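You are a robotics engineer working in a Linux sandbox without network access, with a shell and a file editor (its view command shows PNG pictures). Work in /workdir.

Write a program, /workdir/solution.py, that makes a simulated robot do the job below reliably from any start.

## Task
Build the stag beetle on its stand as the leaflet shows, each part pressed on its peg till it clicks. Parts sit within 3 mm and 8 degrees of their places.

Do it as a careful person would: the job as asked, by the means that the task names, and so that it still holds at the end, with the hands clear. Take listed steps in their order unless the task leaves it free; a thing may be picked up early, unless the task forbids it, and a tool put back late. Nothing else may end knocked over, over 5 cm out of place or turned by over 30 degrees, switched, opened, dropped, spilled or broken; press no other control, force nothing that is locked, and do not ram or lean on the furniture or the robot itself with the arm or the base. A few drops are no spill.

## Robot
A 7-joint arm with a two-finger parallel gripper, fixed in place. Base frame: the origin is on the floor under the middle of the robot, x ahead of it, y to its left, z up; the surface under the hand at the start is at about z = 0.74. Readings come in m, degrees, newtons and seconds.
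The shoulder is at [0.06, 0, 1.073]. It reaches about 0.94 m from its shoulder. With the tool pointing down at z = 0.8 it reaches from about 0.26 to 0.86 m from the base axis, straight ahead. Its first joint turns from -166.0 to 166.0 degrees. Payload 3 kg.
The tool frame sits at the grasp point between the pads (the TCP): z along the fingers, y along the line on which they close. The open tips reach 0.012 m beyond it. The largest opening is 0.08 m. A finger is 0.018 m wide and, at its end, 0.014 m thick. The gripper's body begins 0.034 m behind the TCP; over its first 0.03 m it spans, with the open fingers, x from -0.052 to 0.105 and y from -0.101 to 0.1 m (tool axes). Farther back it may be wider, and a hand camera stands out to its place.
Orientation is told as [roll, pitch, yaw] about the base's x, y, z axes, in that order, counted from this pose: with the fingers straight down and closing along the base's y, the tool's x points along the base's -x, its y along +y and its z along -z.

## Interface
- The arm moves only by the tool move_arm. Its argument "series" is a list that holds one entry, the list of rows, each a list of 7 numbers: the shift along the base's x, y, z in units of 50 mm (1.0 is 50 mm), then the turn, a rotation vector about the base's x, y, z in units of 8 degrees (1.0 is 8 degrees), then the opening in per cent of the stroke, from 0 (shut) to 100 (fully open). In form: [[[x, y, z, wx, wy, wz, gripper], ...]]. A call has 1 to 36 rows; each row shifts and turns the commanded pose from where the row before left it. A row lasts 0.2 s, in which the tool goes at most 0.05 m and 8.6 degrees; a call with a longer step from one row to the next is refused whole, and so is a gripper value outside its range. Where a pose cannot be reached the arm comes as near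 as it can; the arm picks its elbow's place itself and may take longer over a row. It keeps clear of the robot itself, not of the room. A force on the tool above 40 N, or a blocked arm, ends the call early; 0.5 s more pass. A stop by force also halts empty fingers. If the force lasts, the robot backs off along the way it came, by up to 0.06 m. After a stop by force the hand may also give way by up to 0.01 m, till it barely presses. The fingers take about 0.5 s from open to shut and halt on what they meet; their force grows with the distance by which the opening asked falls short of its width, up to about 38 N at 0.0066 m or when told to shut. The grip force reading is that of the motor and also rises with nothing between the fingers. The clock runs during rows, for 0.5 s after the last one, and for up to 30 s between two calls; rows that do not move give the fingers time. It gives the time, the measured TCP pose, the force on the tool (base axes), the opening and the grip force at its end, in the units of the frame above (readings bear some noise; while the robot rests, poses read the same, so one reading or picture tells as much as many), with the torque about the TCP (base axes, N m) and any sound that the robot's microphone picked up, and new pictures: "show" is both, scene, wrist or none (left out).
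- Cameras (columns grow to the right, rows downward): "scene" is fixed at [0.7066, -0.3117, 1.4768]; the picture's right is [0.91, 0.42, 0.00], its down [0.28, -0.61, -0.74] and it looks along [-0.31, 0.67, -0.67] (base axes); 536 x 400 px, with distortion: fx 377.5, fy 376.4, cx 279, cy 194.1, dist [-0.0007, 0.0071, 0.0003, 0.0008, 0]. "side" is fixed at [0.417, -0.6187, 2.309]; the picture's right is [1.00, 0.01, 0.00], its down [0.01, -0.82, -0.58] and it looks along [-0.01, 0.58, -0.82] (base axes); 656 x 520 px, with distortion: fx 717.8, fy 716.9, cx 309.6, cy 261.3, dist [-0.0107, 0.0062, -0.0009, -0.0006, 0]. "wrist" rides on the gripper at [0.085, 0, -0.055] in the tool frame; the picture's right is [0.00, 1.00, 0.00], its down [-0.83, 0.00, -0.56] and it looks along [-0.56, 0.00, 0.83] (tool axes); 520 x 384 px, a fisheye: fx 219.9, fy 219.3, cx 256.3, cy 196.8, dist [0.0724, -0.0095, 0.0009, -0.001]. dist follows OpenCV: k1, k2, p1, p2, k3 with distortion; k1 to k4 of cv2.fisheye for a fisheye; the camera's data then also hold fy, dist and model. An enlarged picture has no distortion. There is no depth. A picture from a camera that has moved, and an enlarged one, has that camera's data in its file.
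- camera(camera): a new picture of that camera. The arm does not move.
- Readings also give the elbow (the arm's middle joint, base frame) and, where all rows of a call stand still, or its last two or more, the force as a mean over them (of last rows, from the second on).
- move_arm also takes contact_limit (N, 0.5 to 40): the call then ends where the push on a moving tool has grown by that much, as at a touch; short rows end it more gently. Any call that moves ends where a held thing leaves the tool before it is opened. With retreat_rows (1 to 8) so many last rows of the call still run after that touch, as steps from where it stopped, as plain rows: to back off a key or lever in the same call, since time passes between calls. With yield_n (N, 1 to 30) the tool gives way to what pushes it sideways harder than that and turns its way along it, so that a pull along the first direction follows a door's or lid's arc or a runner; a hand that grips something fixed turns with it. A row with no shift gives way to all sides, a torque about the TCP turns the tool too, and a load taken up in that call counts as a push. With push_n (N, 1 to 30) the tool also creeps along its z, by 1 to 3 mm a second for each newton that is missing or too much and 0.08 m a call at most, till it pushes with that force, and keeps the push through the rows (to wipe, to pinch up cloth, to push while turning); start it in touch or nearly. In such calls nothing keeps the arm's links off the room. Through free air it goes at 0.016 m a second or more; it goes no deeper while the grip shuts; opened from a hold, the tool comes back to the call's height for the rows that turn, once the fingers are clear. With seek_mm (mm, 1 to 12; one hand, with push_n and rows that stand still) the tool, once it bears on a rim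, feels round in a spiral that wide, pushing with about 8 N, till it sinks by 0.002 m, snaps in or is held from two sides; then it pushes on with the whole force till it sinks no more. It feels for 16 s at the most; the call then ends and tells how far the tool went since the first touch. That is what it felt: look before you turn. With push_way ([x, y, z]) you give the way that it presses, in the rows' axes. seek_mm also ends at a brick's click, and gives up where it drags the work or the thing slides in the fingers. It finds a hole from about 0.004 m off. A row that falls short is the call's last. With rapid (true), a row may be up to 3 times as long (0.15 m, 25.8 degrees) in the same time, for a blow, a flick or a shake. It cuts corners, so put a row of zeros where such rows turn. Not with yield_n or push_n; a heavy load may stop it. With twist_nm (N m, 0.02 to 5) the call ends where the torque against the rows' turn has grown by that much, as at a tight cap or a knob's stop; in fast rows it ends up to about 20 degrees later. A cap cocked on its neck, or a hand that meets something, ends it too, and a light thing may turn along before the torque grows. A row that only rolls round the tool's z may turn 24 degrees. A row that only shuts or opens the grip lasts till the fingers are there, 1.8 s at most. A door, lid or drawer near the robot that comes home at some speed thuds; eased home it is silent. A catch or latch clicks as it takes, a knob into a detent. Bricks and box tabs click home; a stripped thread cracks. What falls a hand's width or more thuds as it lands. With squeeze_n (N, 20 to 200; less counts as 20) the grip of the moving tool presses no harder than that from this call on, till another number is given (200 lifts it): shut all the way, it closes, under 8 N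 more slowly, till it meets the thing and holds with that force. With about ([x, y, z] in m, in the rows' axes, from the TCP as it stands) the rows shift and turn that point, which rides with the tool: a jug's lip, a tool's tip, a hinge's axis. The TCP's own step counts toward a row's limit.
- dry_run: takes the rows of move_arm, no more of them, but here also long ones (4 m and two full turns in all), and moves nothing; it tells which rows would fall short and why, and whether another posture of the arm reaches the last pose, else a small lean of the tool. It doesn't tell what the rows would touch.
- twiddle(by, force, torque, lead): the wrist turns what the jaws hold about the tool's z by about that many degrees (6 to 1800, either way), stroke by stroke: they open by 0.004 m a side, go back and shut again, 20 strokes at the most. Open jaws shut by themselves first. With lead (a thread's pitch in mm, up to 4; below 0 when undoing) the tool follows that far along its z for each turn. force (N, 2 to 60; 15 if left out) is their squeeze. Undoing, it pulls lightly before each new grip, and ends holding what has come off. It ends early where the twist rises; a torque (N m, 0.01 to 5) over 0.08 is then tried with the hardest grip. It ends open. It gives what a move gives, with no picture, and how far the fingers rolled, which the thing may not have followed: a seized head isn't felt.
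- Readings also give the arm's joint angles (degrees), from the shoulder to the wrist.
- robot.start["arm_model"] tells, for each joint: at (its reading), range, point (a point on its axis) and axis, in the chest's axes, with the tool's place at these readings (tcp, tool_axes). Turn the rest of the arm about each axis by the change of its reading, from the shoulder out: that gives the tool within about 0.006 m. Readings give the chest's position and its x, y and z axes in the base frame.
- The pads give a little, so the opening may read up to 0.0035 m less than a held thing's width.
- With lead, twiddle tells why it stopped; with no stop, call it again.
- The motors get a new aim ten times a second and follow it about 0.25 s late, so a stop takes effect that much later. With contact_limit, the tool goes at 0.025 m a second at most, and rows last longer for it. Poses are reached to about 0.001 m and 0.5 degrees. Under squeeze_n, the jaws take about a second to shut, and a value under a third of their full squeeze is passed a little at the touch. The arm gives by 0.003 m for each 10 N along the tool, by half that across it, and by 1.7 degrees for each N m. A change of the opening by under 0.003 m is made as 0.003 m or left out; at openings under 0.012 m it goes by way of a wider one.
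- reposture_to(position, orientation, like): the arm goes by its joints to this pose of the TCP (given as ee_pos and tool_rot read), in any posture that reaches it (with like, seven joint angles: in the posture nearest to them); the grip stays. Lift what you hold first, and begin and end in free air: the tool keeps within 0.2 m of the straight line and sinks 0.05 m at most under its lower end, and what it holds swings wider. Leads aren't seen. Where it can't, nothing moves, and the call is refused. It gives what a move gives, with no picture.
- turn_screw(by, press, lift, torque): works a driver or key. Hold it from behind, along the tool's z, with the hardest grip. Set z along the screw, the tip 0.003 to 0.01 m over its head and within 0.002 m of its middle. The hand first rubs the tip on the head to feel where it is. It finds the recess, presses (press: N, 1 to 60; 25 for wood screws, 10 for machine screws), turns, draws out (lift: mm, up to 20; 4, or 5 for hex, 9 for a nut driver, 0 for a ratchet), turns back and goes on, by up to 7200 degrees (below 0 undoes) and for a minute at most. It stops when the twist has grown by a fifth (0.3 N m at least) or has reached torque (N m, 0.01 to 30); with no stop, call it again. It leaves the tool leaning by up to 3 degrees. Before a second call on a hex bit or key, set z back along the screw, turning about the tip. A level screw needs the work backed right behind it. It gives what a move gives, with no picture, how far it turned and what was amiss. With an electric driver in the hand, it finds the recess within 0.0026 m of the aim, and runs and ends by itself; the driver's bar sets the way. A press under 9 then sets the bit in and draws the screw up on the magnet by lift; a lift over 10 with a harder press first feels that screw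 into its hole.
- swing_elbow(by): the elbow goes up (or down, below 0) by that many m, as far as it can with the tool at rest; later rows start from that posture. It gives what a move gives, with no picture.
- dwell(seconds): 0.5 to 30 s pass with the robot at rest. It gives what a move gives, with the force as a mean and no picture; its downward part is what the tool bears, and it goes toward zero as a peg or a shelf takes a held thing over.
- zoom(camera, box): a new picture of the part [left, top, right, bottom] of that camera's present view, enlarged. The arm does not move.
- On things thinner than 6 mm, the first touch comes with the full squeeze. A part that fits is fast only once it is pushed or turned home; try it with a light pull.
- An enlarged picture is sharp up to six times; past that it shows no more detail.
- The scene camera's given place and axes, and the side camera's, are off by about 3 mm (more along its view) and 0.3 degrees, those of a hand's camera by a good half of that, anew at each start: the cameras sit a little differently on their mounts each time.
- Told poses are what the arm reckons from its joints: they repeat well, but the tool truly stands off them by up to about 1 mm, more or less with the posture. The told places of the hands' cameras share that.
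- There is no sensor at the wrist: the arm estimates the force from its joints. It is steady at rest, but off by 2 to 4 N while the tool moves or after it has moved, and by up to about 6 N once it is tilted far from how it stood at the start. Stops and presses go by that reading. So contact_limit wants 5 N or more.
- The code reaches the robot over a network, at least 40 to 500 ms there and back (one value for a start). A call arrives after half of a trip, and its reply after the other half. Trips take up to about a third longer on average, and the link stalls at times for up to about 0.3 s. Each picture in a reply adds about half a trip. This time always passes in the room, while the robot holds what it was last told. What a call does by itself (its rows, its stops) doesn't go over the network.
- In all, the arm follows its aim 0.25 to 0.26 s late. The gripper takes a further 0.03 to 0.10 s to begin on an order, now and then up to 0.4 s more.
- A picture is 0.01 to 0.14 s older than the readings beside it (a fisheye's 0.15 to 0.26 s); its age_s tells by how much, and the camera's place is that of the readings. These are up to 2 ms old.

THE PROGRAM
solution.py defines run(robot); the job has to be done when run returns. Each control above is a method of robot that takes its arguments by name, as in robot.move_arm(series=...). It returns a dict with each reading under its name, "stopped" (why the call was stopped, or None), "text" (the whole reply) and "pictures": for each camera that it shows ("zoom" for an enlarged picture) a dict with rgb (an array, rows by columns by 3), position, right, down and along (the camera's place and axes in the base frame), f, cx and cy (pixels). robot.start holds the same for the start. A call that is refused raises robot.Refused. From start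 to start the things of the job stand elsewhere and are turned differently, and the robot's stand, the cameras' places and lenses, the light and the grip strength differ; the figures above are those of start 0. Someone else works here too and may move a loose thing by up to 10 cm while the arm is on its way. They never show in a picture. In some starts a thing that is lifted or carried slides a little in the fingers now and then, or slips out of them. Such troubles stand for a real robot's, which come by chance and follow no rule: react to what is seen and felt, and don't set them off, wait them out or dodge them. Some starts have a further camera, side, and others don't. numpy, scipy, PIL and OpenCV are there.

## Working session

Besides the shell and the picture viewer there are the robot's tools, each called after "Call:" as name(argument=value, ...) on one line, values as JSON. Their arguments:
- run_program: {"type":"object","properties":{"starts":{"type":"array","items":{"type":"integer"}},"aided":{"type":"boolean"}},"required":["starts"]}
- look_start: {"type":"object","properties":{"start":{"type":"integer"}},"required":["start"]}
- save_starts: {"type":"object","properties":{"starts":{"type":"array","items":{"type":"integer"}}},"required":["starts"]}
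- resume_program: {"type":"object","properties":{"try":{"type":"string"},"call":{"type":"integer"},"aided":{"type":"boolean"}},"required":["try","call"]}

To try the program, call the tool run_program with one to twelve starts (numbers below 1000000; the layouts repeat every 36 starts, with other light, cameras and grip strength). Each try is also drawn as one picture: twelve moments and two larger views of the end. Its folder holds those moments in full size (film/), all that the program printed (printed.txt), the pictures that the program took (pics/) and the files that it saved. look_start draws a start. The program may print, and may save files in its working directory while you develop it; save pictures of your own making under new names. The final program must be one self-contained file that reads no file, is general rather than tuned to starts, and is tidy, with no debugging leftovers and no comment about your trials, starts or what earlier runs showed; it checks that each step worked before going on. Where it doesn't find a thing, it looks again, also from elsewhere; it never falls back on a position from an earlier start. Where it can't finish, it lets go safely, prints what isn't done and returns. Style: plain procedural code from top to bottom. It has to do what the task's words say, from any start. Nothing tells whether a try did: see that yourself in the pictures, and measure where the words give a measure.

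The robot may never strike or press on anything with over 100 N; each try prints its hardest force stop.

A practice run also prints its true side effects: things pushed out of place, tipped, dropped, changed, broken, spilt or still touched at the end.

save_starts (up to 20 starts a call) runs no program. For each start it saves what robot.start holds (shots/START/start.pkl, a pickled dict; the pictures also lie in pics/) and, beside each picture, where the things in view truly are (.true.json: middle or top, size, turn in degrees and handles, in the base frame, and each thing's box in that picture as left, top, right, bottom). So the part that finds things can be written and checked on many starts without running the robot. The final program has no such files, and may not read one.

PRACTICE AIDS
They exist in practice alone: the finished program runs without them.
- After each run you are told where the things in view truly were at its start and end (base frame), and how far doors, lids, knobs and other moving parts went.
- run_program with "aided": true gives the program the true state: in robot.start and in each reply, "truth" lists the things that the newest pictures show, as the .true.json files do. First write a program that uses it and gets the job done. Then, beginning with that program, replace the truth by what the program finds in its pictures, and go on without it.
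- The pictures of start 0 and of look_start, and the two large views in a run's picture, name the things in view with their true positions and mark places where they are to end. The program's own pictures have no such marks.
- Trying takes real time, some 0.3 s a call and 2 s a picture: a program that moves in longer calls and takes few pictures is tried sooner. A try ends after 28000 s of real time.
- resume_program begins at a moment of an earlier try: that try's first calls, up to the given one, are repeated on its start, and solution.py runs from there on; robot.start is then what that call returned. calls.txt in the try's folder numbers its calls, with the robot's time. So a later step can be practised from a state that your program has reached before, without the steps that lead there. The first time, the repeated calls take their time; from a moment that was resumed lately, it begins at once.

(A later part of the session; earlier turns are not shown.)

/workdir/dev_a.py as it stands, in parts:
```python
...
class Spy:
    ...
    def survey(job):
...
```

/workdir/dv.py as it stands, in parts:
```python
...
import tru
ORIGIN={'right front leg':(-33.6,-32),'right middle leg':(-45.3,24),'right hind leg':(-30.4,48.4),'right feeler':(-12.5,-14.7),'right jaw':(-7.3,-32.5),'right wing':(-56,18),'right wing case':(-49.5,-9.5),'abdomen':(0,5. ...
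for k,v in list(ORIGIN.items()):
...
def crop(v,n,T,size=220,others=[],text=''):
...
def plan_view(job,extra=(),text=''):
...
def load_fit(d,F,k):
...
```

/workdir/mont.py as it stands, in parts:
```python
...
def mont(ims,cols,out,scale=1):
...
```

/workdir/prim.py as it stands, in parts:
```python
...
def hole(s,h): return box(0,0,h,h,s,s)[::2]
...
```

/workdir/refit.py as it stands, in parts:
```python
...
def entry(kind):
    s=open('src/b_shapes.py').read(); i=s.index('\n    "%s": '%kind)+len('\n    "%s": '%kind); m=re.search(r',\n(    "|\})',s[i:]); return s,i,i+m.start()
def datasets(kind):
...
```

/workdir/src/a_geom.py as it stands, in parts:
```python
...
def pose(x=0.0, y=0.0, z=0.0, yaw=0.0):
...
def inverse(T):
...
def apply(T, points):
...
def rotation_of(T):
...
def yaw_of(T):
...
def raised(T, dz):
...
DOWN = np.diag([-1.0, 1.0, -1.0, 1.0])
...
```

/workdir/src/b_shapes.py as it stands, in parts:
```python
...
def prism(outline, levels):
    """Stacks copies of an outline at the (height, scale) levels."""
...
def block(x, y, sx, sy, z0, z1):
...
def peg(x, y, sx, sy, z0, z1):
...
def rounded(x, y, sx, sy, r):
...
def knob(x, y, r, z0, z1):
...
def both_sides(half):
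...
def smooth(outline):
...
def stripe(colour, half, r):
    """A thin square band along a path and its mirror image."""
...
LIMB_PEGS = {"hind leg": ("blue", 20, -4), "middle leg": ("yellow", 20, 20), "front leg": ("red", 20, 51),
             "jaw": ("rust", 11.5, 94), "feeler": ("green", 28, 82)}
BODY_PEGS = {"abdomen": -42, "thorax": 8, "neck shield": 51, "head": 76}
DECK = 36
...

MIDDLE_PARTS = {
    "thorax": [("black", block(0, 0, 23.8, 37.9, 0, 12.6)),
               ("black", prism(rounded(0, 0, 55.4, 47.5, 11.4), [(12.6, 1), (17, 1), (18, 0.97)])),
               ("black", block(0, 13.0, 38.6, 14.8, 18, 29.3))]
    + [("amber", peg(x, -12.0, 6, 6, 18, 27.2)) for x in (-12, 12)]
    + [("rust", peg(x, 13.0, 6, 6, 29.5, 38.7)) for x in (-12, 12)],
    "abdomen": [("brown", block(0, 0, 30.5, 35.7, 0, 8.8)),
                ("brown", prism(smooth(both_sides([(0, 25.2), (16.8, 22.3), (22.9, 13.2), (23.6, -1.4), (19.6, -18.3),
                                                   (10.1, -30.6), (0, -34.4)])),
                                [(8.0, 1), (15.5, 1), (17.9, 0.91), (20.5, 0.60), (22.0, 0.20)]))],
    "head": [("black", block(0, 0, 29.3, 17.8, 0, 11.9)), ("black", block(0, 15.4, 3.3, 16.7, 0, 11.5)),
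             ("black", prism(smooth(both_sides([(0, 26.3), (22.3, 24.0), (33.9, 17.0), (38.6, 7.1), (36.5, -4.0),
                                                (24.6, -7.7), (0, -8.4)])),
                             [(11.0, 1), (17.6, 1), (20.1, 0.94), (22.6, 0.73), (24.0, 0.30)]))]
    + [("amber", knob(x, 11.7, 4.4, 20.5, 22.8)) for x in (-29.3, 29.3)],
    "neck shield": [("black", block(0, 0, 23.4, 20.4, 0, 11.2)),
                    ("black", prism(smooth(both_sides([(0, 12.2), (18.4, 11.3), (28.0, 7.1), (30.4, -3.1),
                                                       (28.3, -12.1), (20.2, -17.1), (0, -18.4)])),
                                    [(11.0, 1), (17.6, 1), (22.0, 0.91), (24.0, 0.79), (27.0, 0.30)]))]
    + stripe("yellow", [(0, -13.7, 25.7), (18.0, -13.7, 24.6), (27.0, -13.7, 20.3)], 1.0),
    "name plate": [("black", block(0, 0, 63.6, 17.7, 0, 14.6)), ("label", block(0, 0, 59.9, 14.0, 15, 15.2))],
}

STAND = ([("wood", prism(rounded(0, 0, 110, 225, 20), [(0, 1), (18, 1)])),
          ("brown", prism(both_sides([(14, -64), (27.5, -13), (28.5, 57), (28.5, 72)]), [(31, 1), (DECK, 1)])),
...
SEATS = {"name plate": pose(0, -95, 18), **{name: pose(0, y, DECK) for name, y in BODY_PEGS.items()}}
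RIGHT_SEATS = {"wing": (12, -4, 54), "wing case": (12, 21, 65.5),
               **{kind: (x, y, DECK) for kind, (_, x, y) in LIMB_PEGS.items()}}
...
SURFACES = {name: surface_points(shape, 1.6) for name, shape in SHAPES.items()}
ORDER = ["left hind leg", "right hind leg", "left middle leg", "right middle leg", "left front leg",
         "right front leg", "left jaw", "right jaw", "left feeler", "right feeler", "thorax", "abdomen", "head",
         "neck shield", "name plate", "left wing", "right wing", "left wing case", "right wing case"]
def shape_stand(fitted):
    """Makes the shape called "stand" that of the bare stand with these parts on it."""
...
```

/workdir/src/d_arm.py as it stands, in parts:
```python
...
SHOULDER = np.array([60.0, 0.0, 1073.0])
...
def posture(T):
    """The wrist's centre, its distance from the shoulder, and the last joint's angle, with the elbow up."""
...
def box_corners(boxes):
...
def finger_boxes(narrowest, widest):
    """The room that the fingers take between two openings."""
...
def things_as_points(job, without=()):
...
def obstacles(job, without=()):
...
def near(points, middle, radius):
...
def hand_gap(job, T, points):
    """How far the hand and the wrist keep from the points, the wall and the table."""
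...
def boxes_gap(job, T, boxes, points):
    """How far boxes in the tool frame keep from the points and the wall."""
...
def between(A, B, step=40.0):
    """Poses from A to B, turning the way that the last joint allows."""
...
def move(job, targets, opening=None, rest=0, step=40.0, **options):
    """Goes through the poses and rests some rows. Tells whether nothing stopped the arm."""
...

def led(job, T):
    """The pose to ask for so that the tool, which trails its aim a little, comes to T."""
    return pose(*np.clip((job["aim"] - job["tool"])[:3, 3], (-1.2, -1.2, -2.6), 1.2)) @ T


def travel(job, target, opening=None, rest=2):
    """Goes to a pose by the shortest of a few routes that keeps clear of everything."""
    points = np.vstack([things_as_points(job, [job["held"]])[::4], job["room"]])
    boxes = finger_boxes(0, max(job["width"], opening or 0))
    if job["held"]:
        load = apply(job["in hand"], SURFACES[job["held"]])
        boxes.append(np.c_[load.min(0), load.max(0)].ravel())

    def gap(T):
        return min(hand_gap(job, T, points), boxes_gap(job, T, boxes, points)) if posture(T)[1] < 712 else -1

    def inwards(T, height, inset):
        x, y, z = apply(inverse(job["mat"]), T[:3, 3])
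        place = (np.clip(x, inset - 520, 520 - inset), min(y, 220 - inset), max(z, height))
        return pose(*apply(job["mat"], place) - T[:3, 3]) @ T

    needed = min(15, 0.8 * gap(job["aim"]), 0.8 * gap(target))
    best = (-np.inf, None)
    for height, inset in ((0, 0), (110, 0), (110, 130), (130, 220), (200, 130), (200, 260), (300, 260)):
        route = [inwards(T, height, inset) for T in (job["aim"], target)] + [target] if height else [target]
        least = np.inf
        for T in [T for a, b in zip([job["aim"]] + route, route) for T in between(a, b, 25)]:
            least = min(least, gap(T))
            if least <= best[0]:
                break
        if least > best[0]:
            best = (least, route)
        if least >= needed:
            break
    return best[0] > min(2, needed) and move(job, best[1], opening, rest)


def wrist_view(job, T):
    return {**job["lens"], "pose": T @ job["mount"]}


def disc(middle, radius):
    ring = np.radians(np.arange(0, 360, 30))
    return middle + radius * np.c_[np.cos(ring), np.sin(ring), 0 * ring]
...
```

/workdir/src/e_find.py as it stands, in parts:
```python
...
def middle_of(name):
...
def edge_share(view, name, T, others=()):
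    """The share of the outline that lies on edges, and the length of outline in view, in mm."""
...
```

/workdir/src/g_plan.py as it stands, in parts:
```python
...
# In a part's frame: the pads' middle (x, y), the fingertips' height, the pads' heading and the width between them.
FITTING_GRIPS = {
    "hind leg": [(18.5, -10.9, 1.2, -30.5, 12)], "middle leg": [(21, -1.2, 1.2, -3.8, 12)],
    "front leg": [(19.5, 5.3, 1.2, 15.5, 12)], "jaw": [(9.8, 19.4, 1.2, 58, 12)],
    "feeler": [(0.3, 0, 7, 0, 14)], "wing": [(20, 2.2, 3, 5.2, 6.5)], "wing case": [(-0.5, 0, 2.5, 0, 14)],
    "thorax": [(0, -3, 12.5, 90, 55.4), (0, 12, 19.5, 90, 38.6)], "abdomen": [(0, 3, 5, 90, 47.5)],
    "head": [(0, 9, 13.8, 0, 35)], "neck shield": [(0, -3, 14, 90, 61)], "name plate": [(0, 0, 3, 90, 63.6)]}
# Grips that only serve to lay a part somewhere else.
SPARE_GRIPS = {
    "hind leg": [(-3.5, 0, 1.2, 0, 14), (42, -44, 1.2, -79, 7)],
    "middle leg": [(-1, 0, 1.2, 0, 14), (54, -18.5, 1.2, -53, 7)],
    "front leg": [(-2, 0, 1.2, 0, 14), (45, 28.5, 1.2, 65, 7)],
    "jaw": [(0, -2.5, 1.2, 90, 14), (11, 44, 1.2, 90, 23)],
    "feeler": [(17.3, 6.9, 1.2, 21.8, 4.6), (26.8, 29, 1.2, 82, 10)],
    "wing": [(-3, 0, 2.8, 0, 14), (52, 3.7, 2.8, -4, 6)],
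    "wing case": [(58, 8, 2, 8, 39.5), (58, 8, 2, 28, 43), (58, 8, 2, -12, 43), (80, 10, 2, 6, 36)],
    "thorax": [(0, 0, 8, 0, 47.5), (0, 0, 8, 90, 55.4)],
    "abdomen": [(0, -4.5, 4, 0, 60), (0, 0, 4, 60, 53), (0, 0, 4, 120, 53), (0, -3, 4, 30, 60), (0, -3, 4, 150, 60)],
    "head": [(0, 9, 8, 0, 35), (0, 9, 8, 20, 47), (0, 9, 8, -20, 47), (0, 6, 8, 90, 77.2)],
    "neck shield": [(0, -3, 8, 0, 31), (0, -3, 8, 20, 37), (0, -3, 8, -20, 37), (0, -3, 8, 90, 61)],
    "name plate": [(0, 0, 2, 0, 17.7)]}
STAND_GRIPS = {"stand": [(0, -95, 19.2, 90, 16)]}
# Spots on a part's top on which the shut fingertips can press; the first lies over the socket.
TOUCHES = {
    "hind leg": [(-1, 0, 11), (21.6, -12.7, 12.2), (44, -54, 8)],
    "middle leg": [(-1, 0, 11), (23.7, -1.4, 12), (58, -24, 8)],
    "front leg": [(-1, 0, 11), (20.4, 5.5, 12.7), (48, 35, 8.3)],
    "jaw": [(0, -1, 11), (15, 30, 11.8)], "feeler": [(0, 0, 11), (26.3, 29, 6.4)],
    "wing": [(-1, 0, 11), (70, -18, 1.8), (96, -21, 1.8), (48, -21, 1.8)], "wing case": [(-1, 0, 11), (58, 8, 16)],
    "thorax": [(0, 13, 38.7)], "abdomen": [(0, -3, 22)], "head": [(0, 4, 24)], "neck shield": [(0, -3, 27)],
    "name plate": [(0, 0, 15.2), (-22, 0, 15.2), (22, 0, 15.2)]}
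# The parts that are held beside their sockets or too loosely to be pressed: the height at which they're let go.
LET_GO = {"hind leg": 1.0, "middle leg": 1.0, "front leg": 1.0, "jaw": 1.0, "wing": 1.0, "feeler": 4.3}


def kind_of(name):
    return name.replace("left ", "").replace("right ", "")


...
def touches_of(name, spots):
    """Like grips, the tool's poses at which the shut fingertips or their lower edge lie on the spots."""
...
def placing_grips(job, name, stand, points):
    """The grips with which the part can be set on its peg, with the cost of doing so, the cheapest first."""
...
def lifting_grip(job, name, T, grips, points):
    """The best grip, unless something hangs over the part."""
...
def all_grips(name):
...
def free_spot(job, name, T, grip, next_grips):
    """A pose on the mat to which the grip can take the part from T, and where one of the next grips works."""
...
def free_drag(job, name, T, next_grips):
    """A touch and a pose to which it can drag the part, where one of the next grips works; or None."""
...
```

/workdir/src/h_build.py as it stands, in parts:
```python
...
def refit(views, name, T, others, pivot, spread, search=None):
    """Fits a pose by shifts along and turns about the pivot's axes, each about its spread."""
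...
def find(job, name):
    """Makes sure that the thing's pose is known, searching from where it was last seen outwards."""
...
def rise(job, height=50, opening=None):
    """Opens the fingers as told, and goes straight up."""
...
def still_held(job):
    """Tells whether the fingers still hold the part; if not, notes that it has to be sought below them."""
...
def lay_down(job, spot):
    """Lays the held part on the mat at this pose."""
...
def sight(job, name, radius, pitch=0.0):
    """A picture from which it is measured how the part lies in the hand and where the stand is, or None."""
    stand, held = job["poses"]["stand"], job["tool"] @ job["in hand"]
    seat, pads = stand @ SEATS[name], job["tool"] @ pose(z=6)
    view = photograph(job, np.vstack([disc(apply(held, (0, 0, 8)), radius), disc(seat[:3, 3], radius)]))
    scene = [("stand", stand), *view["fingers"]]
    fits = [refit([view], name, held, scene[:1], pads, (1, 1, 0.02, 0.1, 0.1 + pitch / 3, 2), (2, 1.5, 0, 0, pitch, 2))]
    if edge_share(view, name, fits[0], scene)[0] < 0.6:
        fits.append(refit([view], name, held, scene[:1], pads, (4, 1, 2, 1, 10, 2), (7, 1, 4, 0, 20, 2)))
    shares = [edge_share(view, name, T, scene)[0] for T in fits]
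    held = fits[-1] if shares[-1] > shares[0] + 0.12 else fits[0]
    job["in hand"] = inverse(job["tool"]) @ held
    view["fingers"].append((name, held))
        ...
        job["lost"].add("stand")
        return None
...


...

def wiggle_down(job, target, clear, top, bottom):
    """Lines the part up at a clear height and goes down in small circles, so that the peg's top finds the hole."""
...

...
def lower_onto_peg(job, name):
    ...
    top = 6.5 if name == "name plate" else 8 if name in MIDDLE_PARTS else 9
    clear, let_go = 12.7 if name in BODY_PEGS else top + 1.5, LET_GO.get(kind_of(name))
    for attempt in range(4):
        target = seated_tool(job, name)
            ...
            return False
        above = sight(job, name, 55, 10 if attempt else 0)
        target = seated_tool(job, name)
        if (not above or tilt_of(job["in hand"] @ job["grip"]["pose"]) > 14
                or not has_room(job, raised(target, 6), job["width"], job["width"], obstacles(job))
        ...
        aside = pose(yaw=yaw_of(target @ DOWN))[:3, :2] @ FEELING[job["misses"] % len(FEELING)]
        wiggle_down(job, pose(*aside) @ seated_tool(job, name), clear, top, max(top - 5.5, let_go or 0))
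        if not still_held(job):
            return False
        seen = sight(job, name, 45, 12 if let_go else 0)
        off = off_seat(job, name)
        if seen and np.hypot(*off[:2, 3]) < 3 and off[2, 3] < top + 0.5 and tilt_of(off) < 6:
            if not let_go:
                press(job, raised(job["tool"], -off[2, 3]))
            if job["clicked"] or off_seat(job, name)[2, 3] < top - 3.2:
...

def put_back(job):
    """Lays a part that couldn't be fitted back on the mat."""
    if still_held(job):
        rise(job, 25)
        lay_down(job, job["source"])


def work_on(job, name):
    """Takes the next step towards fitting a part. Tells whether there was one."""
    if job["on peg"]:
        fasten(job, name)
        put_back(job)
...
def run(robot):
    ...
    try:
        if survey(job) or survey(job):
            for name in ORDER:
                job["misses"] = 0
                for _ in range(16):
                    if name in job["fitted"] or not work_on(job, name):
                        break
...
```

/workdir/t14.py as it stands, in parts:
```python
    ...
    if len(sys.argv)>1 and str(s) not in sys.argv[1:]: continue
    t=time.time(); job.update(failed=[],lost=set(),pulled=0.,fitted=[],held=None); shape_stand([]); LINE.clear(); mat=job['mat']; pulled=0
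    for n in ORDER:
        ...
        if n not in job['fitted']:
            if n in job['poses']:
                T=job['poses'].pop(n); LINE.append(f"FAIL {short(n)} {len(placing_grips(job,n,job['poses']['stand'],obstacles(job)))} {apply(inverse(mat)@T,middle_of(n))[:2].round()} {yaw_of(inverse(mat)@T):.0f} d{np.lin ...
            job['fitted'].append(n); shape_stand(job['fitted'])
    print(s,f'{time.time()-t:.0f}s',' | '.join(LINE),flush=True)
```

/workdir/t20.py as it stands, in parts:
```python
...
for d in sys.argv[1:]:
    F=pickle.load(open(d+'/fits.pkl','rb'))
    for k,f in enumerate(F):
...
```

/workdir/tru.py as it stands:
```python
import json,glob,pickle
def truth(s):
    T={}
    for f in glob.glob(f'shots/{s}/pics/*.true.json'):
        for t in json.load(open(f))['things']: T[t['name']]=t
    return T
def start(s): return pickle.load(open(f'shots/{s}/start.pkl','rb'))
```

View /workdir/v/a.png

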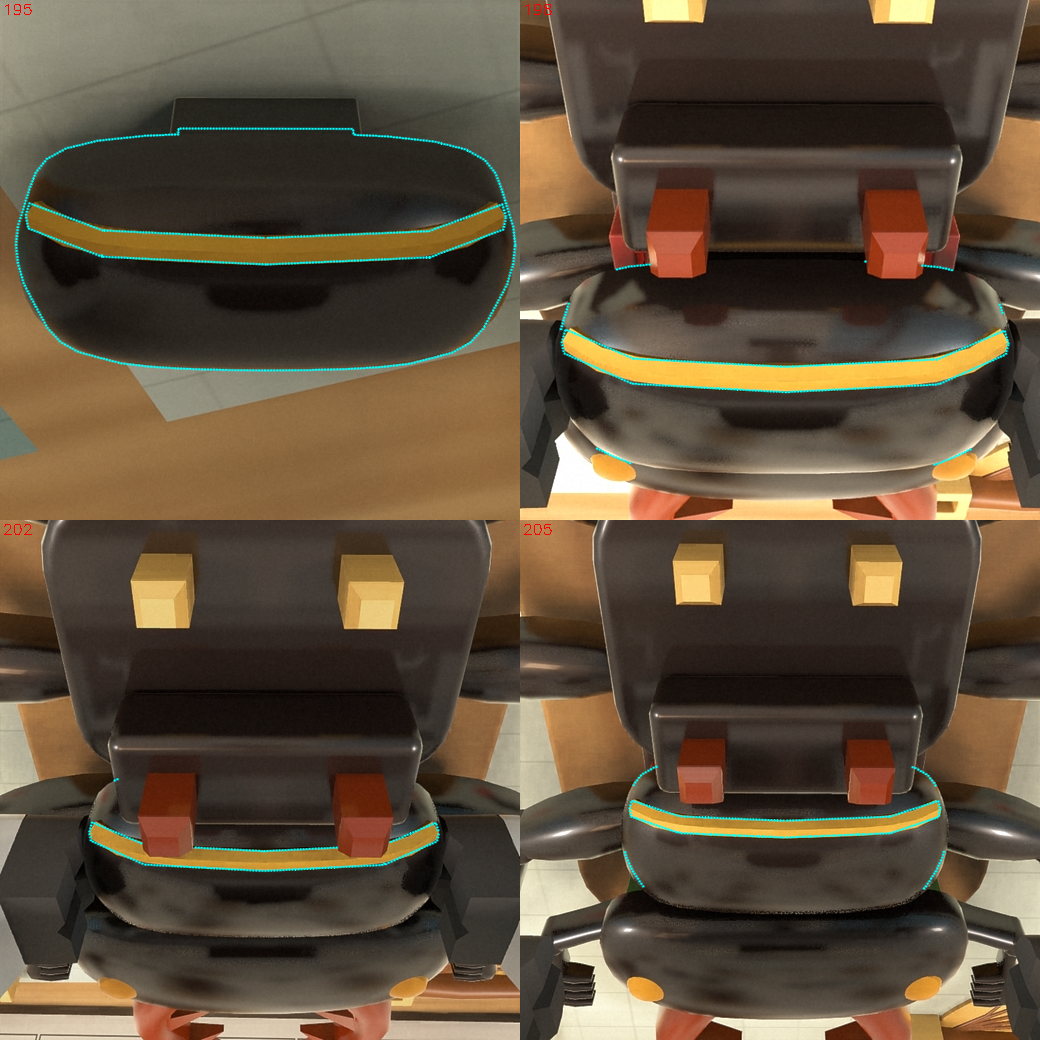

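```bash
cd /workdir && cp -r src src_ctx5 && python3 - <<'E'
import re
def sub(f,a,b,n=1):
    s=open(f).read(); assert s.count(a)>=1,(f,a); open(f,'w').write(s.replace(a,b) if n==0 else s.replace(a,b,n))
f='src/b_shapes.py'
s=open(f).read()
i,j=s.index('MIDDLE_PARTS = {'),s.index('STAND = (')
s=s[:i]+'''MIDDLE_PARTS = {
    "thorax": [("black", block(0, 1, 23.8, 37.9, 0, 12.6)),
               ("black", prism(rounded(0, 0.9, 55.4, 47.5, 11.4), [(12.6, 1), (17, 1), (18, 0.97)])),
               ("black", block(0, 14, 38.6, 14.8, 18, 29.3))]
    + [("amber", peg(x, -11.1, 6, 6, 18, 27.2)) for x in (-12, 12)]
    + [("rust", peg(x, 14, 6, 6, 29.5, 38.7)) for x in (-12, 12)],
    "abdomen": [("brown", block(0, -0.7, 30.5, 35.7, 0, 8.8)),
                ("brown", prism(smooth(both_sides([(0, 24.5), (16.8, 21.6), (22.9, 12.5), (23.6, -2.1), (19.6, -19.0),
                                                   (10.1, -31.3), (0, -35.1)])),
                                [(8.0, 1), (15.5, 1), (17.9, 0.91), (20.5, 0.60), (22.0, 0.20)]))],
    "head": [("black", block(0, 0.5, 29.3, 17.8, 0, 11.9)), ("black", block(0, 15.9, 3.3, 16.7, 0, 11.5)),
             ("black", prism(smooth(both_sides([(0, 26.8), (22.3, 24.5), (33.9, 17.5), (38.6, 7.6), (36.5, -3.5),
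                                                (24.6, -7.2), (0, -7.9)])),
                             [(11.0, 1), (17.6, 1), (20.1, 0.94), (22.6, 0.73), (24.0, 0.30)]))]
    + [("amber", knob(x, 12.2, 4.4, 20.5, 22.8)) for x in (-29.3, 29.3)],
    "neck shield": [("black", block(0, 0, 23.4, 24, 0, 11.2)),
                    ("black", prism(smooth(both_sides([(0, 14.6), (18.4, 13.7), (28.0, 9.5), (30.4, -0.7),
                                                       (28.3, -9.7), (20.2, -14.7), (0, -16.0)])),
                                    [(11.0, 1), (17.6, 1), (22.0, 0.91), (24.0, 0.79), (27.0, 0.30)]))]
    + stripe("yellow", [(0, -11.3, 25.7), (18.0, -11.3, 24.6), (27.0, -11.3, 20.3)], 1.0),
    "name plate": [("black", block(0, 0, 63.6, 17.7, 0, 14.6)), ("label", block(0, 0, 59.9, 14.0, 15, 15.2))],
}

'''+s[j:]
s=s.replace('"wing": (12, -4, 54), "wing case": (12, 21, 65.5)','"wing": (12, -3.1, 54), "wing case": (12, 22, 65.5)')
open(f,'w').write(s)
sub('dv.py',"'abdomen':(0,5.1),'head':(0,-8.7),'neck shield':(0,1.3)}","'abdomen':(0,5.3),'head':(0,-9.2),'neck shield':(0,0.7),'thorax':(0,-0.9)}")
E
python3 - <<'E'
exec(open('/workdir/dv.py').read())
import itertools
d='runs/030_start3'; F=pickle.load(open(d+'/fits.pkl','rb')); ims=[]
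for d in ('runs/030_start3','runs/030_start4'):
    F=pickle.load(open(d+'/fits.pkl','rb'))
    for nm,dy in (('neck shield',-2.4),('thorax',-1),('abdomen',.7),('head',-.5)):
        ks=[k for k,f in enumerate(F) if f[1]==nm and len(f[0])==2 ]
        k=ks[-1]+1
        V,name,T,others,pivot,spread,search,out=load_fit(d,F,k)
        U=refit(V,name,out@pose(0,dy),others,pivot,spread)
        ims.append(crop(V[-1],name,U,380,others,f'{edge_share(V[-1],name,U,V[-1]["fingers"])[0]:.2f} {(inverse(out@pose(0,dy))@U)[:2,3].round(1)}'))
mont(ims,4,'v/a.png')
E
```

```text
(no output)
```

View /workdir/v/a.png

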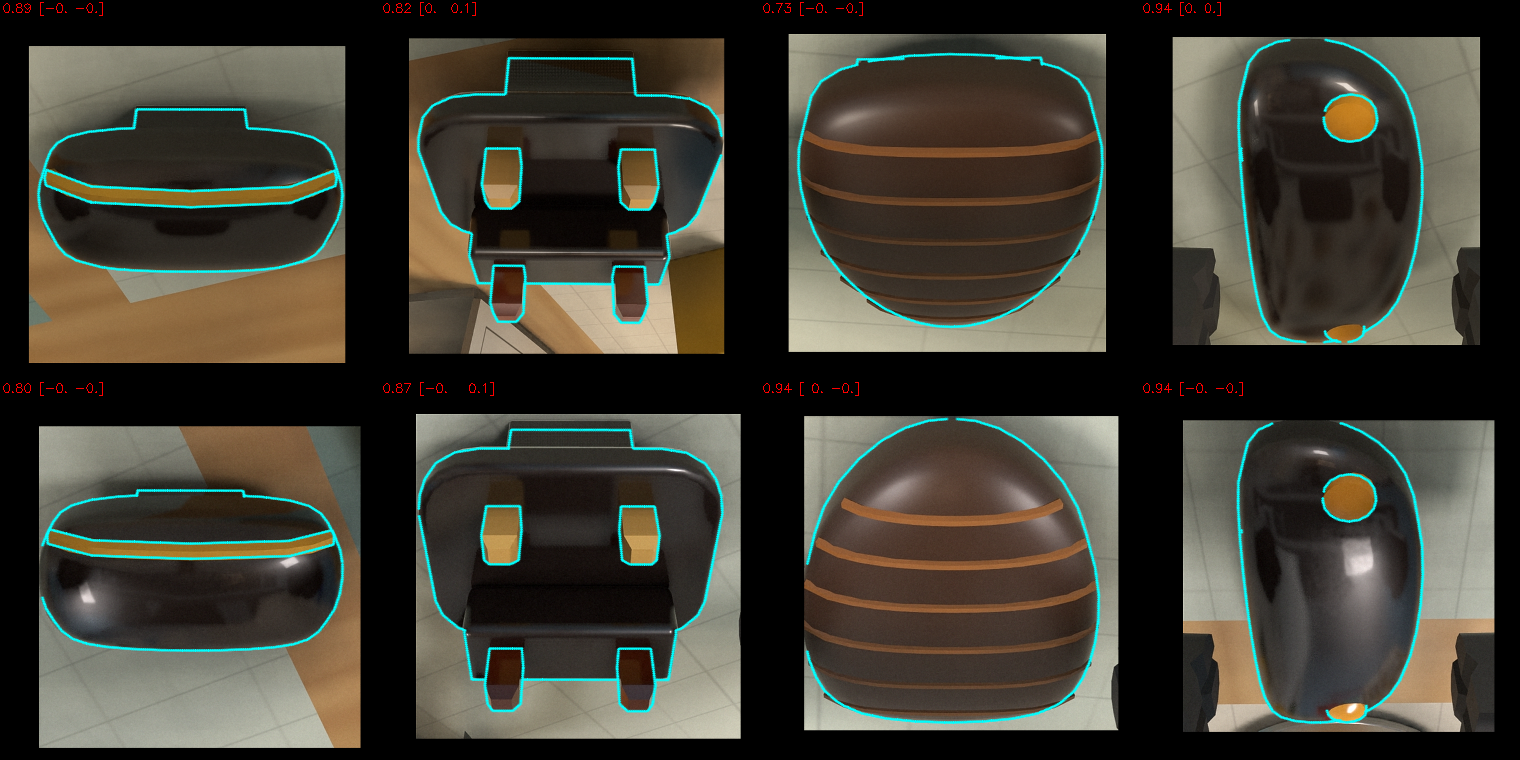

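```bash
cd /workdir && cat > ed.py <<'E'
def sub(f,a,b,n=1):
    f='/workdir/'+f if '/' in f or not f[1]=='_' else '/workdir/src/'+f
    s=open(f).read(); assert s.count(a)>=1,(f,a); open(f,'w').write(s.replace(a,b) if n==0 else s.replace(a,b,n))
def redef(f,name,new):
    import re
    f='/workdir/src/'+f; s=open(f).read(); m=re.search(r'^def '+name+r'\(.*?(?=^\S|\Z)',s[0:],re.S|re.M)
    i=m.start(); k=re.search(r'\n\n\n(?=\S)|\n*\Z',s[i:]); open(f,'w').write(s[:i]+new.strip('\n')+s[i+k.start():])
E
python3 - <<'E'
from ed import *
sub('b_shapes.py','block(0, 1, 23.8, 37.9, 0, 12.6)','block(0, 0, 23.8, 40, 0, 12.6)')
s=open('src/g_plan.py').read()
i,j=s.index('FITTING_GRIPS = {'),s.index('def kind_of')
s=s[:i]+'''FITTING_GRIPS = {
    "hind leg": [(-3.5, 0, 7, 0, 14)], "middle leg": [(-1, 0, 7, 0, 14)], "front leg": [(-2, 0, 7, 0, 14)],
    "jaw": [(0, -2.5, 7, 90, 14)], "feeler": [(0.3, 0, 7, 0, 14)], "wing": [(20, 2.2, 3, 5.2, 6.5)],
    "wing case": [(-0.5, 0, 2.5, 0, 14)], "thorax": [(0, -2, 12.5, 90, 55.4), (0, 13, 19.5, 90, 38.6)],
    "abdomen": [(0, 2.3, 5, 90, 47.5)], "head": [(0, 9.5, 13.8, 0, 35)], "neck shield": [(0, -0.5, 14, 90, 61)],
    "name plate": [(0, 0, 3, 90, 63.6)]}
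# Grips that only serve to lay a part somewhere else.
SPARE_GRIPS = {
    "hind leg": [(18.5, -10.9, 1.2, -30.5, 12), (-3.5, 0, 1.2, 0, 14), (42, -44, 1.2, -79, 7)],
    "middle leg": [(21, -1.2, 1.2, -3.8, 12), (-1, 0, 1.2, 0, 14), (54, -18.5, 1.2, -53, 7)],
    "front leg": [(19.5, 5.3, 1.2, 15.5, 12), (-2, 0, 1.2, 0, 14), (45, 28.5, 1.2, 65, 7)],
    "jaw": [(0, -2.5, 1.2, 90, 14), (7.5, 16, 1.2, 56, 11.5), (11, 44, 1.2, 90, 23)],
    "feeler": [(17.3, 6.9, 1.2, 21.8, 4.6), (26.8, 29, 1.2, 82, 10)],
    "wing": [(-3, 0, 2.8, 0, 14), (52, 3.7, 2.8, -4, 6)],
    "wing case": [(58, 8, 2, 8, 39.5), (58, 8, 2, 28, 43), (58, 8, 2, -12, 43), (80, 10, 2, 6, 36)],
    "thorax": [(0, 1, 8, 0, 47.5), (0, 1, 8, 90, 55.4)],
    "abdomen": [(0, -5, 4, 0, 60), (0, -1, 4, 60, 53), (0, -1, 4, 120, 53), (0, -4, 4, 30, 60), (0, -4, 4, 150, 60)],
    "head": [(0, 9.5, 8, 0, 35), (0, 9.5, 8, 20, 47), (0, 9.5, 8, -20, 47), (0, 6.5, 8, 90, 77.2)],
    "neck shield": [(0, -0.5, 8, 0, 31), (0, -0.5, 8, 20, 37), (0, -0.5, 8, -20, 37), (0, -0.5, 8, 90, 61)],
    "name plate": [(0, 0, 2, 0, 17.7)]}
STAND_GRIPS = {"stand": [(0, -95, 19.2, 90, 16)]}
# Spots on a part's top on which the shut fingertips can press; the first lies over the socket.
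TOUCHES = {
    "hind leg": [(-1, 0, 11), (21.6, -12.7, 12.2), (44, -54, 8)],
    "middle leg": [(-1, 0, 11), (23.7, -1.4, 12), (58, -24, 8)],
    "front leg": [(-1, 0, 11), (20.4, 5.5, 12.7), (48, 35, 8.3)],
    "jaw": [(0, -1, 11), (15, 30, 11.8)], "feeler": [(0, 0, 11), (26.3, 29, 6.4)],
    "wing": [(-1, 0, 11), (70, -18, 1.8), (96, -21, 1.8), (48, -21, 1.8)], "wing case": [(-1, 0, 11), (58, 8, 16)],
    "thorax": [(0, 14, 38.7)], "abdomen": [(0, -4, 22)], "head": [(0, 4.5, 24)], "neck shield": [(0, -0.5, 27)],
    "name plate": [(0, 0, 15.2), (-22, 0, 15.2), (22, 0, 15.2)]}
# The parts that leave the fingers no room to press them while they are held: the height at which they're let go.
LET_GO = {"wing": 1.0, **{kind: 4.3 for kind in LIMB_PEGS}}


'''+s[j:]
open('src/g_plan.py','w').write(s)

redef('d_arm.py','led','''
def led(job, T):
    """The pose to ask for so that the tool, which trails its aim a little, comes to T."""
    return pose(*np.clip((job["aim"] - job["tool"])[:3, 3], (-3, -3, -4), 3)) @ T
''')
redef('d_arm.py','travel','''
def travel(job, target, opening=None, rest=2):
    """Goes to a pose by the shortest of a few routes that keeps clear of everything."""
    points = np.vstack([things_as_points(job, [job["held"]])[::4], job["room"]])
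    boxes, tree = finger_boxes(0, max(job["width"], opening or 0)), KDTree(points)

    def gap(T):
        least = min(hand_gap(job, T, points), boxes_gap(job, T, boxes, points), 3 * (712 - posture(T)[1]))
        if job["held"]:
            load = apply(T @ job["in hand"], SURFACES[job["held"]][::6])
            least = min(least, tree.query(load, distance_upper_bound=20)[0].min() - 3,
                        job["wall"] - apply(inverse(job["mat"]), load)[:, 1].max())
        return least

    def inwards(T, height, inset):
        x, y, z = apply(inverse(job["mat"]), T[:3, 3])
        place = (np.clip(x, inset - 520, 520 - inset), min(y, 220 - inset), max(z, height))
        return pose(*apply(job["mat"], place) - T[:3, 3]) @ T

    first, last = gap(job["aim"]) - 1, gap(target) - 1
    best = (-np.inf, None)
    for height, inset in ((0, 0), (110, 0), (110, 130), (130, 220), (200, 130), (200, 260), (300, 260)):
        route = [inwards(T, height, inset) for T in (job["aim"], target)] + [target] if height else [target]
        way = [T for a, b in zip([job["aim"]] + route, route) for T in between(a, b, 20)]
        share = np.inf
        for k, T in enumerate(way):
            wanted = min(15, first + 2 * max(k - 2, 0), last + 2 * max(len(way) - k - 4, 0))
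            share = min(share, 1 + (gap(T) - wanted) / max(wanted - 2, 2))
            if share <= best[0]:
                break
        if share > best[0]:
            best = (share, route)
        if share >= 1:
            break
    arrived = best[0] > 0 and move(job, best[1], opening, rest)
    job["aim"] = job["tool"]
    return arrived
''')
sub('h_build.py','(4, 1, 2, 1, 10, 2), (7, 1, 4, 0, 20, 2))','(4, 1, 3, 1, 10, 2), (7, 1, 6, 0, 20, 2))')
redef('h_build.py','wiggle_down','''
def wiggle_down(job, target, clear, top):
    """Lines the part up at a clear height and goes down in small circles, so that the peg's top finds the hole."""
    for height in (clear + 1, clear, clear - 0.3):
        move(job, [led(job, raised(target, height))], step=2, rest=2, contact_limit=6)
        if height == clear and np.hypot(*(job["tool"] - target)[:2, 3]) < 0.5:
            break
    aim = led(job, target)
    circles = [pose(1.1 * np.cos(1.25 * k), 1.1 * np.sin(1.25 * k), z) @ aim
               for k, z in enumerate(np.linspace(clear - 1, top - 4, 24 if clear < top + 2 else 31))]
    move(job, [*circles, raised(aim, top - 5.5)], step=1.8, rest=3, contact_limit=12)
''')
sub('h_build.py','''    clear, let_go = 12.7 if name in BODY_PEGS else top + 1.5, LET_GO.get(kind_of(name))
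''','''    clear, swing = 12.7 if name in BODY_PEGS else top + 1.5, 12 if kind_of(name) == "wing" else 0
''')
sub('h_build.py','sight(job, name, 55, 10 if attempt else 0)','sight(job, name, 55, swing if attempt else 0)')
sub('h_build.py','@ job["grip"]["pose"]) > 14','@ job["grip"]["pose"]) > 9 + swing / 2')
sub('h_build.py','clear, top, max(top - 5.5, let_go or 0))','clear, top)')
sub('h_build.py','sight(job, name, 45, 12 if let_go else 0)','sight(job, name, 45, swing)')
sub('h_build.py','            if not let_go:\n','            if kind_of(name) not in LET_GO:\n')
redef('h_build.py','put_back','''
def put_back(job):
    """Lays a part that couldn't be fitted back on the mat."""
    if still_held(job):
        rise(job, 25)
        lay_down(job, job["source"])
    if still_held(job):
        spot = free_spot(job, job["held"], job["source"], job["grip"], [job["grip"]])
        if spot is not None:
            lay_down(job, spot)
''')
sub('h_build.py','''        if survey(job) or survey(job):
            for name in ORDER:
''','''        if survey(job) or survey(job):
            for name in ORDER:
                find(job, name)
            for name in ORDER:
''')
sub('t14.py','job.update(failed=[],','job.update({"on peg":None,"misses":0},failed=[],')
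E
sed -n '/def outline/,/^def edge_str/p' src/c_see.py >/dev/null; (python3 t14.py $(seq 0 2 34) > /tmp/a.txt & python3 t14.py $(seq 1 2 35) > /tmp/b.txt; wait) ; sort -n /tmp/a.txt /tmp/b.txt | cut -c1-330
```

```text
Still running in the background as job /tmp/bash_jobs.1000/d61c4f1335a1 (pid 6452).
```

```bash
cd /workdir; sort -n /tmp/a.txt /tmp/b.txt | cut -c1-330; ps aux | grep t14 | head -3
```

```text
0 91s lefrle st | nesh dr20/20 | lewi dr70/0 | riwi dr80/20 | lewica dr20/0
1 90s pull 10 at lehile | th st | FAIL nesh 14 [299. 210.] -123 d732 | lewi dr70/0 | riwi dr70/0 | lewica dr40/0 | lewica c48
2 48s ab st | lewi dr80/0 | lewica dr20/20
3 43s lefrle st | lewi dr100/40
4 51s rimile dr90/40 | lefrle st | ab st | lewi dr70/0
5 45s pull 10 at lehile | lefrle st | lewi dr70/0 | lewica dr50/20
6 63s lefrle st | napl dr90/40 | lewi dr60/0
7 47s pull 10 at lehile | lefrle st | rifrle st | lewi dr70/0
8 46s lefrle st | rifrle st | lewi dr30/0 | lewi c40 | lewica dr20/10
9 51s lefrle st | lewi dr70/0 | lewica dr100/40
10 29s nesh st | lewi dr90/10
11 53s lefrle st | rifrle st | he dr60/40 | lewi dr70/20
12 47s rifrle st | napl st | lewi dr70/0
13 95s rifrle st | FAIL rife 15 [-27. 138.] -103 d658 | he st | lewi dr70/0 | riwi dr70/0 | riwica dr40/0
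14 106s pull 20 at lehile | lefrle st | rifrle st | nesh dr10/10 | lewi dr70/0 | riwi dr50/0 | lewica c39
15 14s pull 20 at lehile | rifrle st
16 97s pull 40 at lehile | lefrle st | lewi dr70/0 | riwi dr70/0 | lewica dr80/12
17 39s lewi dr70/0
18 65s lefrle st | ab st | he st | lewi dr50/0 | lewica dr30/0
19 114s lefrle st | lewi dr90/0 | riwi dr60/0 | lewica dr50/26 | riwica dr30/0
20 52s rifrle st | leja st | lewi dr60/0 | lewi c39 | lewica dr30/10
21 57s lefrle st | rifrle st | lewi dr60/0 | lewica dr40/20
22 31s lewi dr150/0
23 101s rifrle st | leja st | FAIL rife 15 [ 46. 124.] -106 d642 | nesh st | lewi dr50/0 | riwi dr70/0 | lewica dr60/20
24 98s pull 40 at lehile | lefrle st | rifrle st | lewi dr70/0 | riwi dr60/0 | lewica dr90/40 | riwica dr20/0
25 108s rifrle st | lewi dr60/10 | riwi dr70/0 | lewica dr30/0
26 50s lefrle st | lewi dr50/0 | lewica dr20/10
27 87s rife st | rija dr60/20 | FAIL he 15 [-286.  213.] -19 d833 | lewi dr70/0 | riwi dr50/0 | lewica c45
28 49s lefrle st | rifrle c39 | lewi dr80/0 | lewica dr20/10
29 53s lefrle st | rifrle st | lewi dr60/0 | lewica dr70/40
30 49s lefrle dr50/0 | rifrle st | ab st | FAIL lewi 14 [  7. 138.] -177 d697 | lewica c52
31 78s lewi dr90/0 | riwi dr90/0 | FAIL lewica 14 [-295.  189.] 37 d886
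32 89s pull 20 at lehile | lefrle st | rifrle st | nesh st | lewi dr70/10 | riwi dr70/20 | lewica dr80/40
33 38s lemile st | nesh dr20/40 | nesh c51 | lewi dr90/0
34 117s rifrle st | ab dr30/40 | ab st | he st | lewi dr60/0 | riwi dr50/0 | FAIL lewica 15 [-277.  229.] -175 d750
35 88s rife c48 | he st | napl st | lewi dr60/0 | riwi dr40/0 | lewica dr110/40 | lewica c52
agent     6798  0.0  0.0   4320  2692 ?        S    16:29   0:00 grep t14
```

```bash
cd /workdir && cat > t21.py <<'E'
# state at planner failures -> fails.pkl
src=open('t14.py').read().replace("            if n in job['poses']:\n","            if n in job['poses']:\n                pickle.dump((job,n),open(f'fail{s}.pkl','wb'))\n")
exec(src)
E
(python3 t21.py 1 13 30 31 > /tmp/a.txt & python3 t21.py 23 27 34 > /tmp/b.txt; wait); python3 - <<'E'
exec(open('dv.py').read())
ims=[]
for s in (1,13,23,27,30,31,34):
    job,n=pickle.load(open(f'fail{s}.pkl','rb')); shape_stand(job['fitted']); im=plan_view(job,text=f'{s} {n}')
    x,y,_=apply(inverse(job['mat'])@job['poses'][n],middle_of(n)); cv2.circle(im,(int(x+700),int(280-y)),40,(255,255,255))
    x0=int(np.clip(x+700-250,0,900)); c=im[:330,x0:x0+500].copy(); sx,sy,_=apply(inverse(job['mat']),SHOULDER); cv2.putText(c,f'{s} {n} sh {sx:.0f},{sy:.0f}',(2,320),0,.5,(255,255,255)); ims.append(c)
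mont(ims,3,'v/a.png')
E
```

```text
(no output)
```

View /workdir/v/a.png

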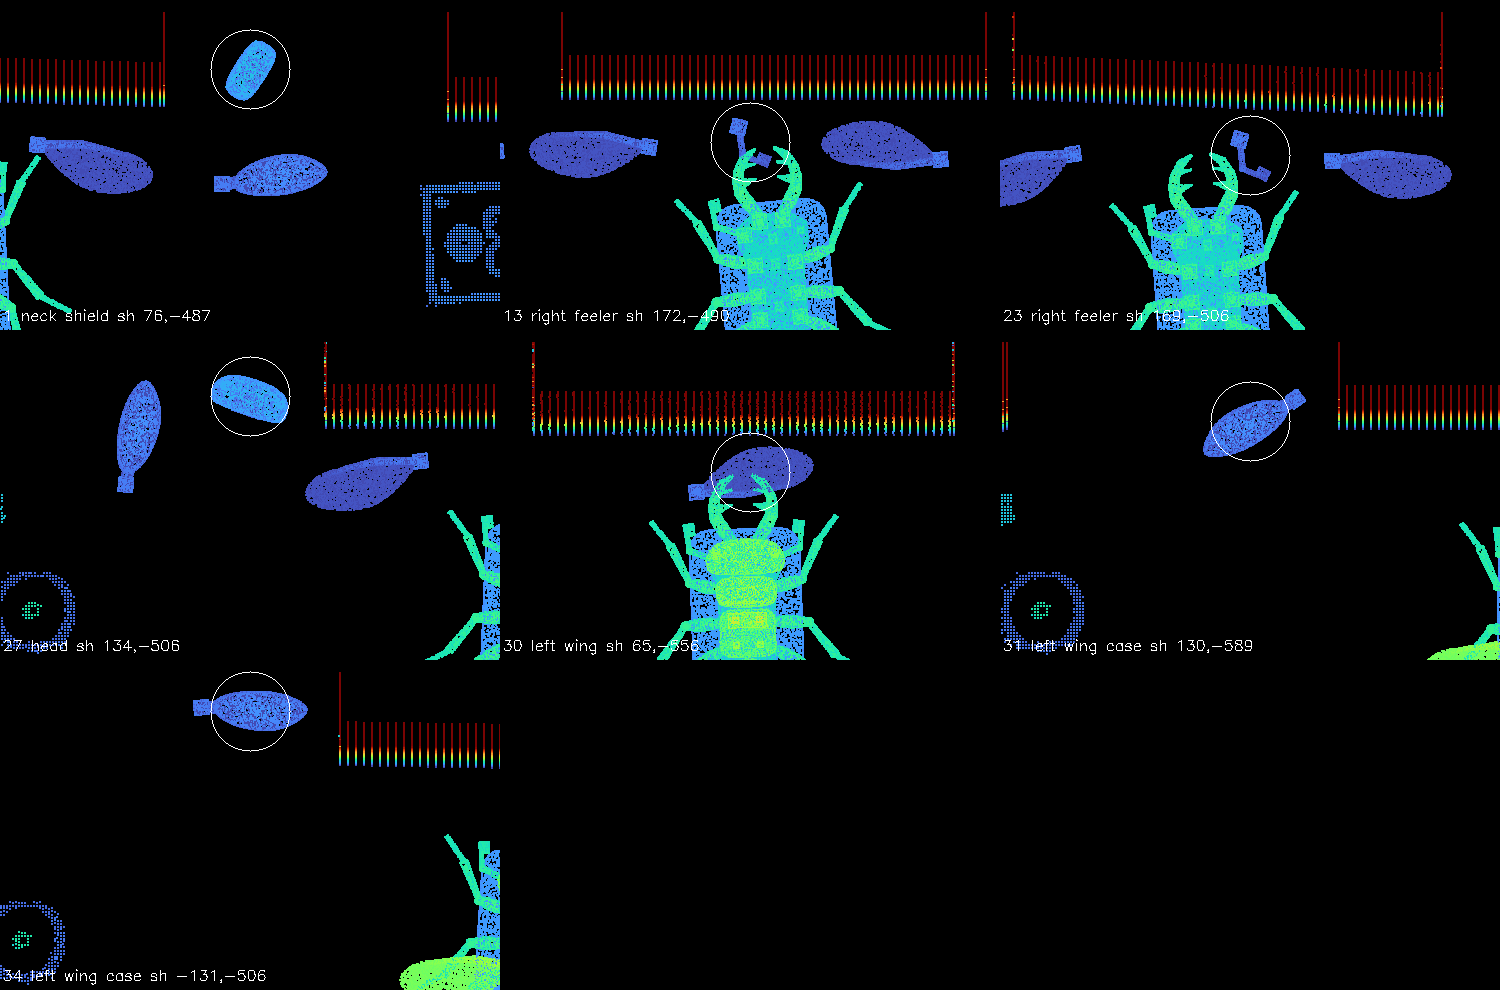

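```bash
cd /workdir && cat > t22.py <<'E'
exec(open('dv.py').read())
def why(job,T,g,pts):
    U=T@g['pose']; _,span,q=posture(U); f=finger_boxes(g['width'],g['opening'])
    beside=pts[pts[:,2]>apply(U,box_corners(f))[:,2].min()+(1 if g['opening']==0 else -.7)]
    V=U@DOWN
    return round(min((709-span)/3,(160-abs(q+45))/1.5,2*boxes_gap(job,U,f,beside)-1.5,hand_gap(job,U,pts)-4),1),f"{g['key'][1:]} lean{rotation_of(pose(yaw=-yaw_of(V))@V)[1]:.0f} span{span:.0f} q{q:.0f} fing{boxes_gap(job,U,f,beside):.1f} hand{hand_gap(job,U,pts):.1f}"
for s in map(int,sys.argv[1:]):
    job,n=pickle.load(open(f'fail{s}.pkl','rb'))
    if s in (13,23,30): job['fitted']=job['fitted'][:6]
    shape_stand(job['fitted']); T=job['poses'][n]; pts=near(obstacles(job,[n]),T[:3,3],450)
    print('==',s,n,job['wall'])
    for G in (all_grips(n),touches_of(n,TOUCHES[kind_of(n)])):
        for r in sorted((why(job,T,g,pts) for g in G),reverse=True)[:2]: print('  ',r)
    P=placing_grips(job,n,job['poses']['stand'],obstacles(job,[n])); g=lifting_grip(job,n,T,all_grips(n),pts)
    print('  grip',g and g['key'],'spot',g and free_spot(job,n,T,g,P) is not None,'drag',bool(free_drag(job,n,T,P)),bool(free_drag(job,n,T,all_grips(n))))
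E
python3 t22.py 1 13 23 27 30 31 34
```

```text
== 1 neck shield 266.0
   (np.float64(-18.7), '(0, -0.5, 180) lean-8 span628 q17 fing20.0 hand-14.7')
   (np.float64(-19.5), '(0, -0.5, 20) lean40 span569 q-191 fing20.0 hand-15.5')
   (np.float64(-1.7), '(0, -0.5, 0) lean40 span588 q97 fing20.0 hand2.3')
   (np.float64(-2.9), '(0, -0.5, 0) lean40 span574 q113 fing20.0 hand1.1')
  grip None spot None drag False False
== 13 right feeler 266.0
   (np.float64(-2.7), '(17.3, 6.9, 201.8) lean0 span582 q9 fing20.0 hand1.3')
   (np.float64(-6.5), '(0.3, 0, 0) lean40 span530 q-103 fing13.5 hand-2.5')
   (np.float64(11.7), '(26.3, 29, 2) lean0 span562 q15 fing20.0 hand15.7')
   (np.float64(8.5), '(26.3, 29, 2) lean0 span562 q0 fing20.0 hand12.5')
  grip None spot None drag True True
== 23 right feeler 266.0
   (np.float64(-0.5), '(17.3, 6.9, 201.8) lean0 span565 q6 fing20.0 hand3.5')
   (np.float64(-5.3), '(17.3, 6.9, 201.8) lean8 span592 q6 fing20.0 hand-1.3')
   (np.float64(10.9), '(26.3, 29, 2) lean0 span546 q-3 fing15.0 hand14.9')
   (np.float64(8.7), '(26.3, 29, 2) lean0 span546 q12 fing10.7 hand12.7')
  grip None spot None drag False False
== 27 head 266.0
   (np.float64(-2.5), '(0, 6.5, 270) lean40 span690 q-107 fing13.6 hand1.5')
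   (np.float64(-3.9), '(0, 6.5, 90) lean-16 span719 q53 fing11.2 hand0.1')
   (np.float64(-0.2), '(0, 4.5, 2) lean40 span710 q-99 fing20.0 hand5.4')
   (np.float64(-1.5), '(0, 4.5, 3) lean40 span686 q-107 fing20.0 hand2.5')
  grip None spot None drag False False
== 30 left wing 266
   (np.float64(-25.1), '(3, 0, 360) lean0 span606 q-83 fing8.4 hand-21.1')
   (np.float64(-25.1), '(3, 0, 180) lean0 span606 q97 fing8.4 hand-21.1')
   (np.float64(9.4), '(-1, 0, 3) lean0 span605 q7 fing20.0 hand13.4')
   (np.float64(8.4), '(-1, 0, 2) lean0 span605 q22 fing20.0 hand12.4')
  grip None spot None drag False False
== 31 left wing case 266.0
   (np.float64(-23.7), '(-58, 8, 192) lean40 span780 q-98 fing20.0 hand14.1')
   (np.float64(-24.2), '(-58, 8, 192) lean32 span781 q-101 fing20.0 hand18.9')
   (np.float64(-2.7), '(58, 8, 2) lean40 span717 q-146 fing20.0 hand6.3')
   (np.float64(-6.3), '(58, 8, 2) lean40 span728 q-129 fing20.0 hand28.1')
  grip None spot None drag False False
== 34 left wing case 266.0
   (np.float64(-56.9), '(-58, 8, 152) lean40 span624 q90 fing-10.6 hand-52.9')
   (np.float64(-59.1), '(-58, 8, 152) lean32 span628 q99 fing-11.6 hand-55.1')
   (np.float64(-13.1), '(-1, 0, 3) lean-20 span633 q14 fing15.1 hand-9.1')
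   (np.float64(-14.2), '(-1, 0, 2) lean-20 span637 q33 fing13.9 hand-10.2')
  grip None spot None drag False False
```

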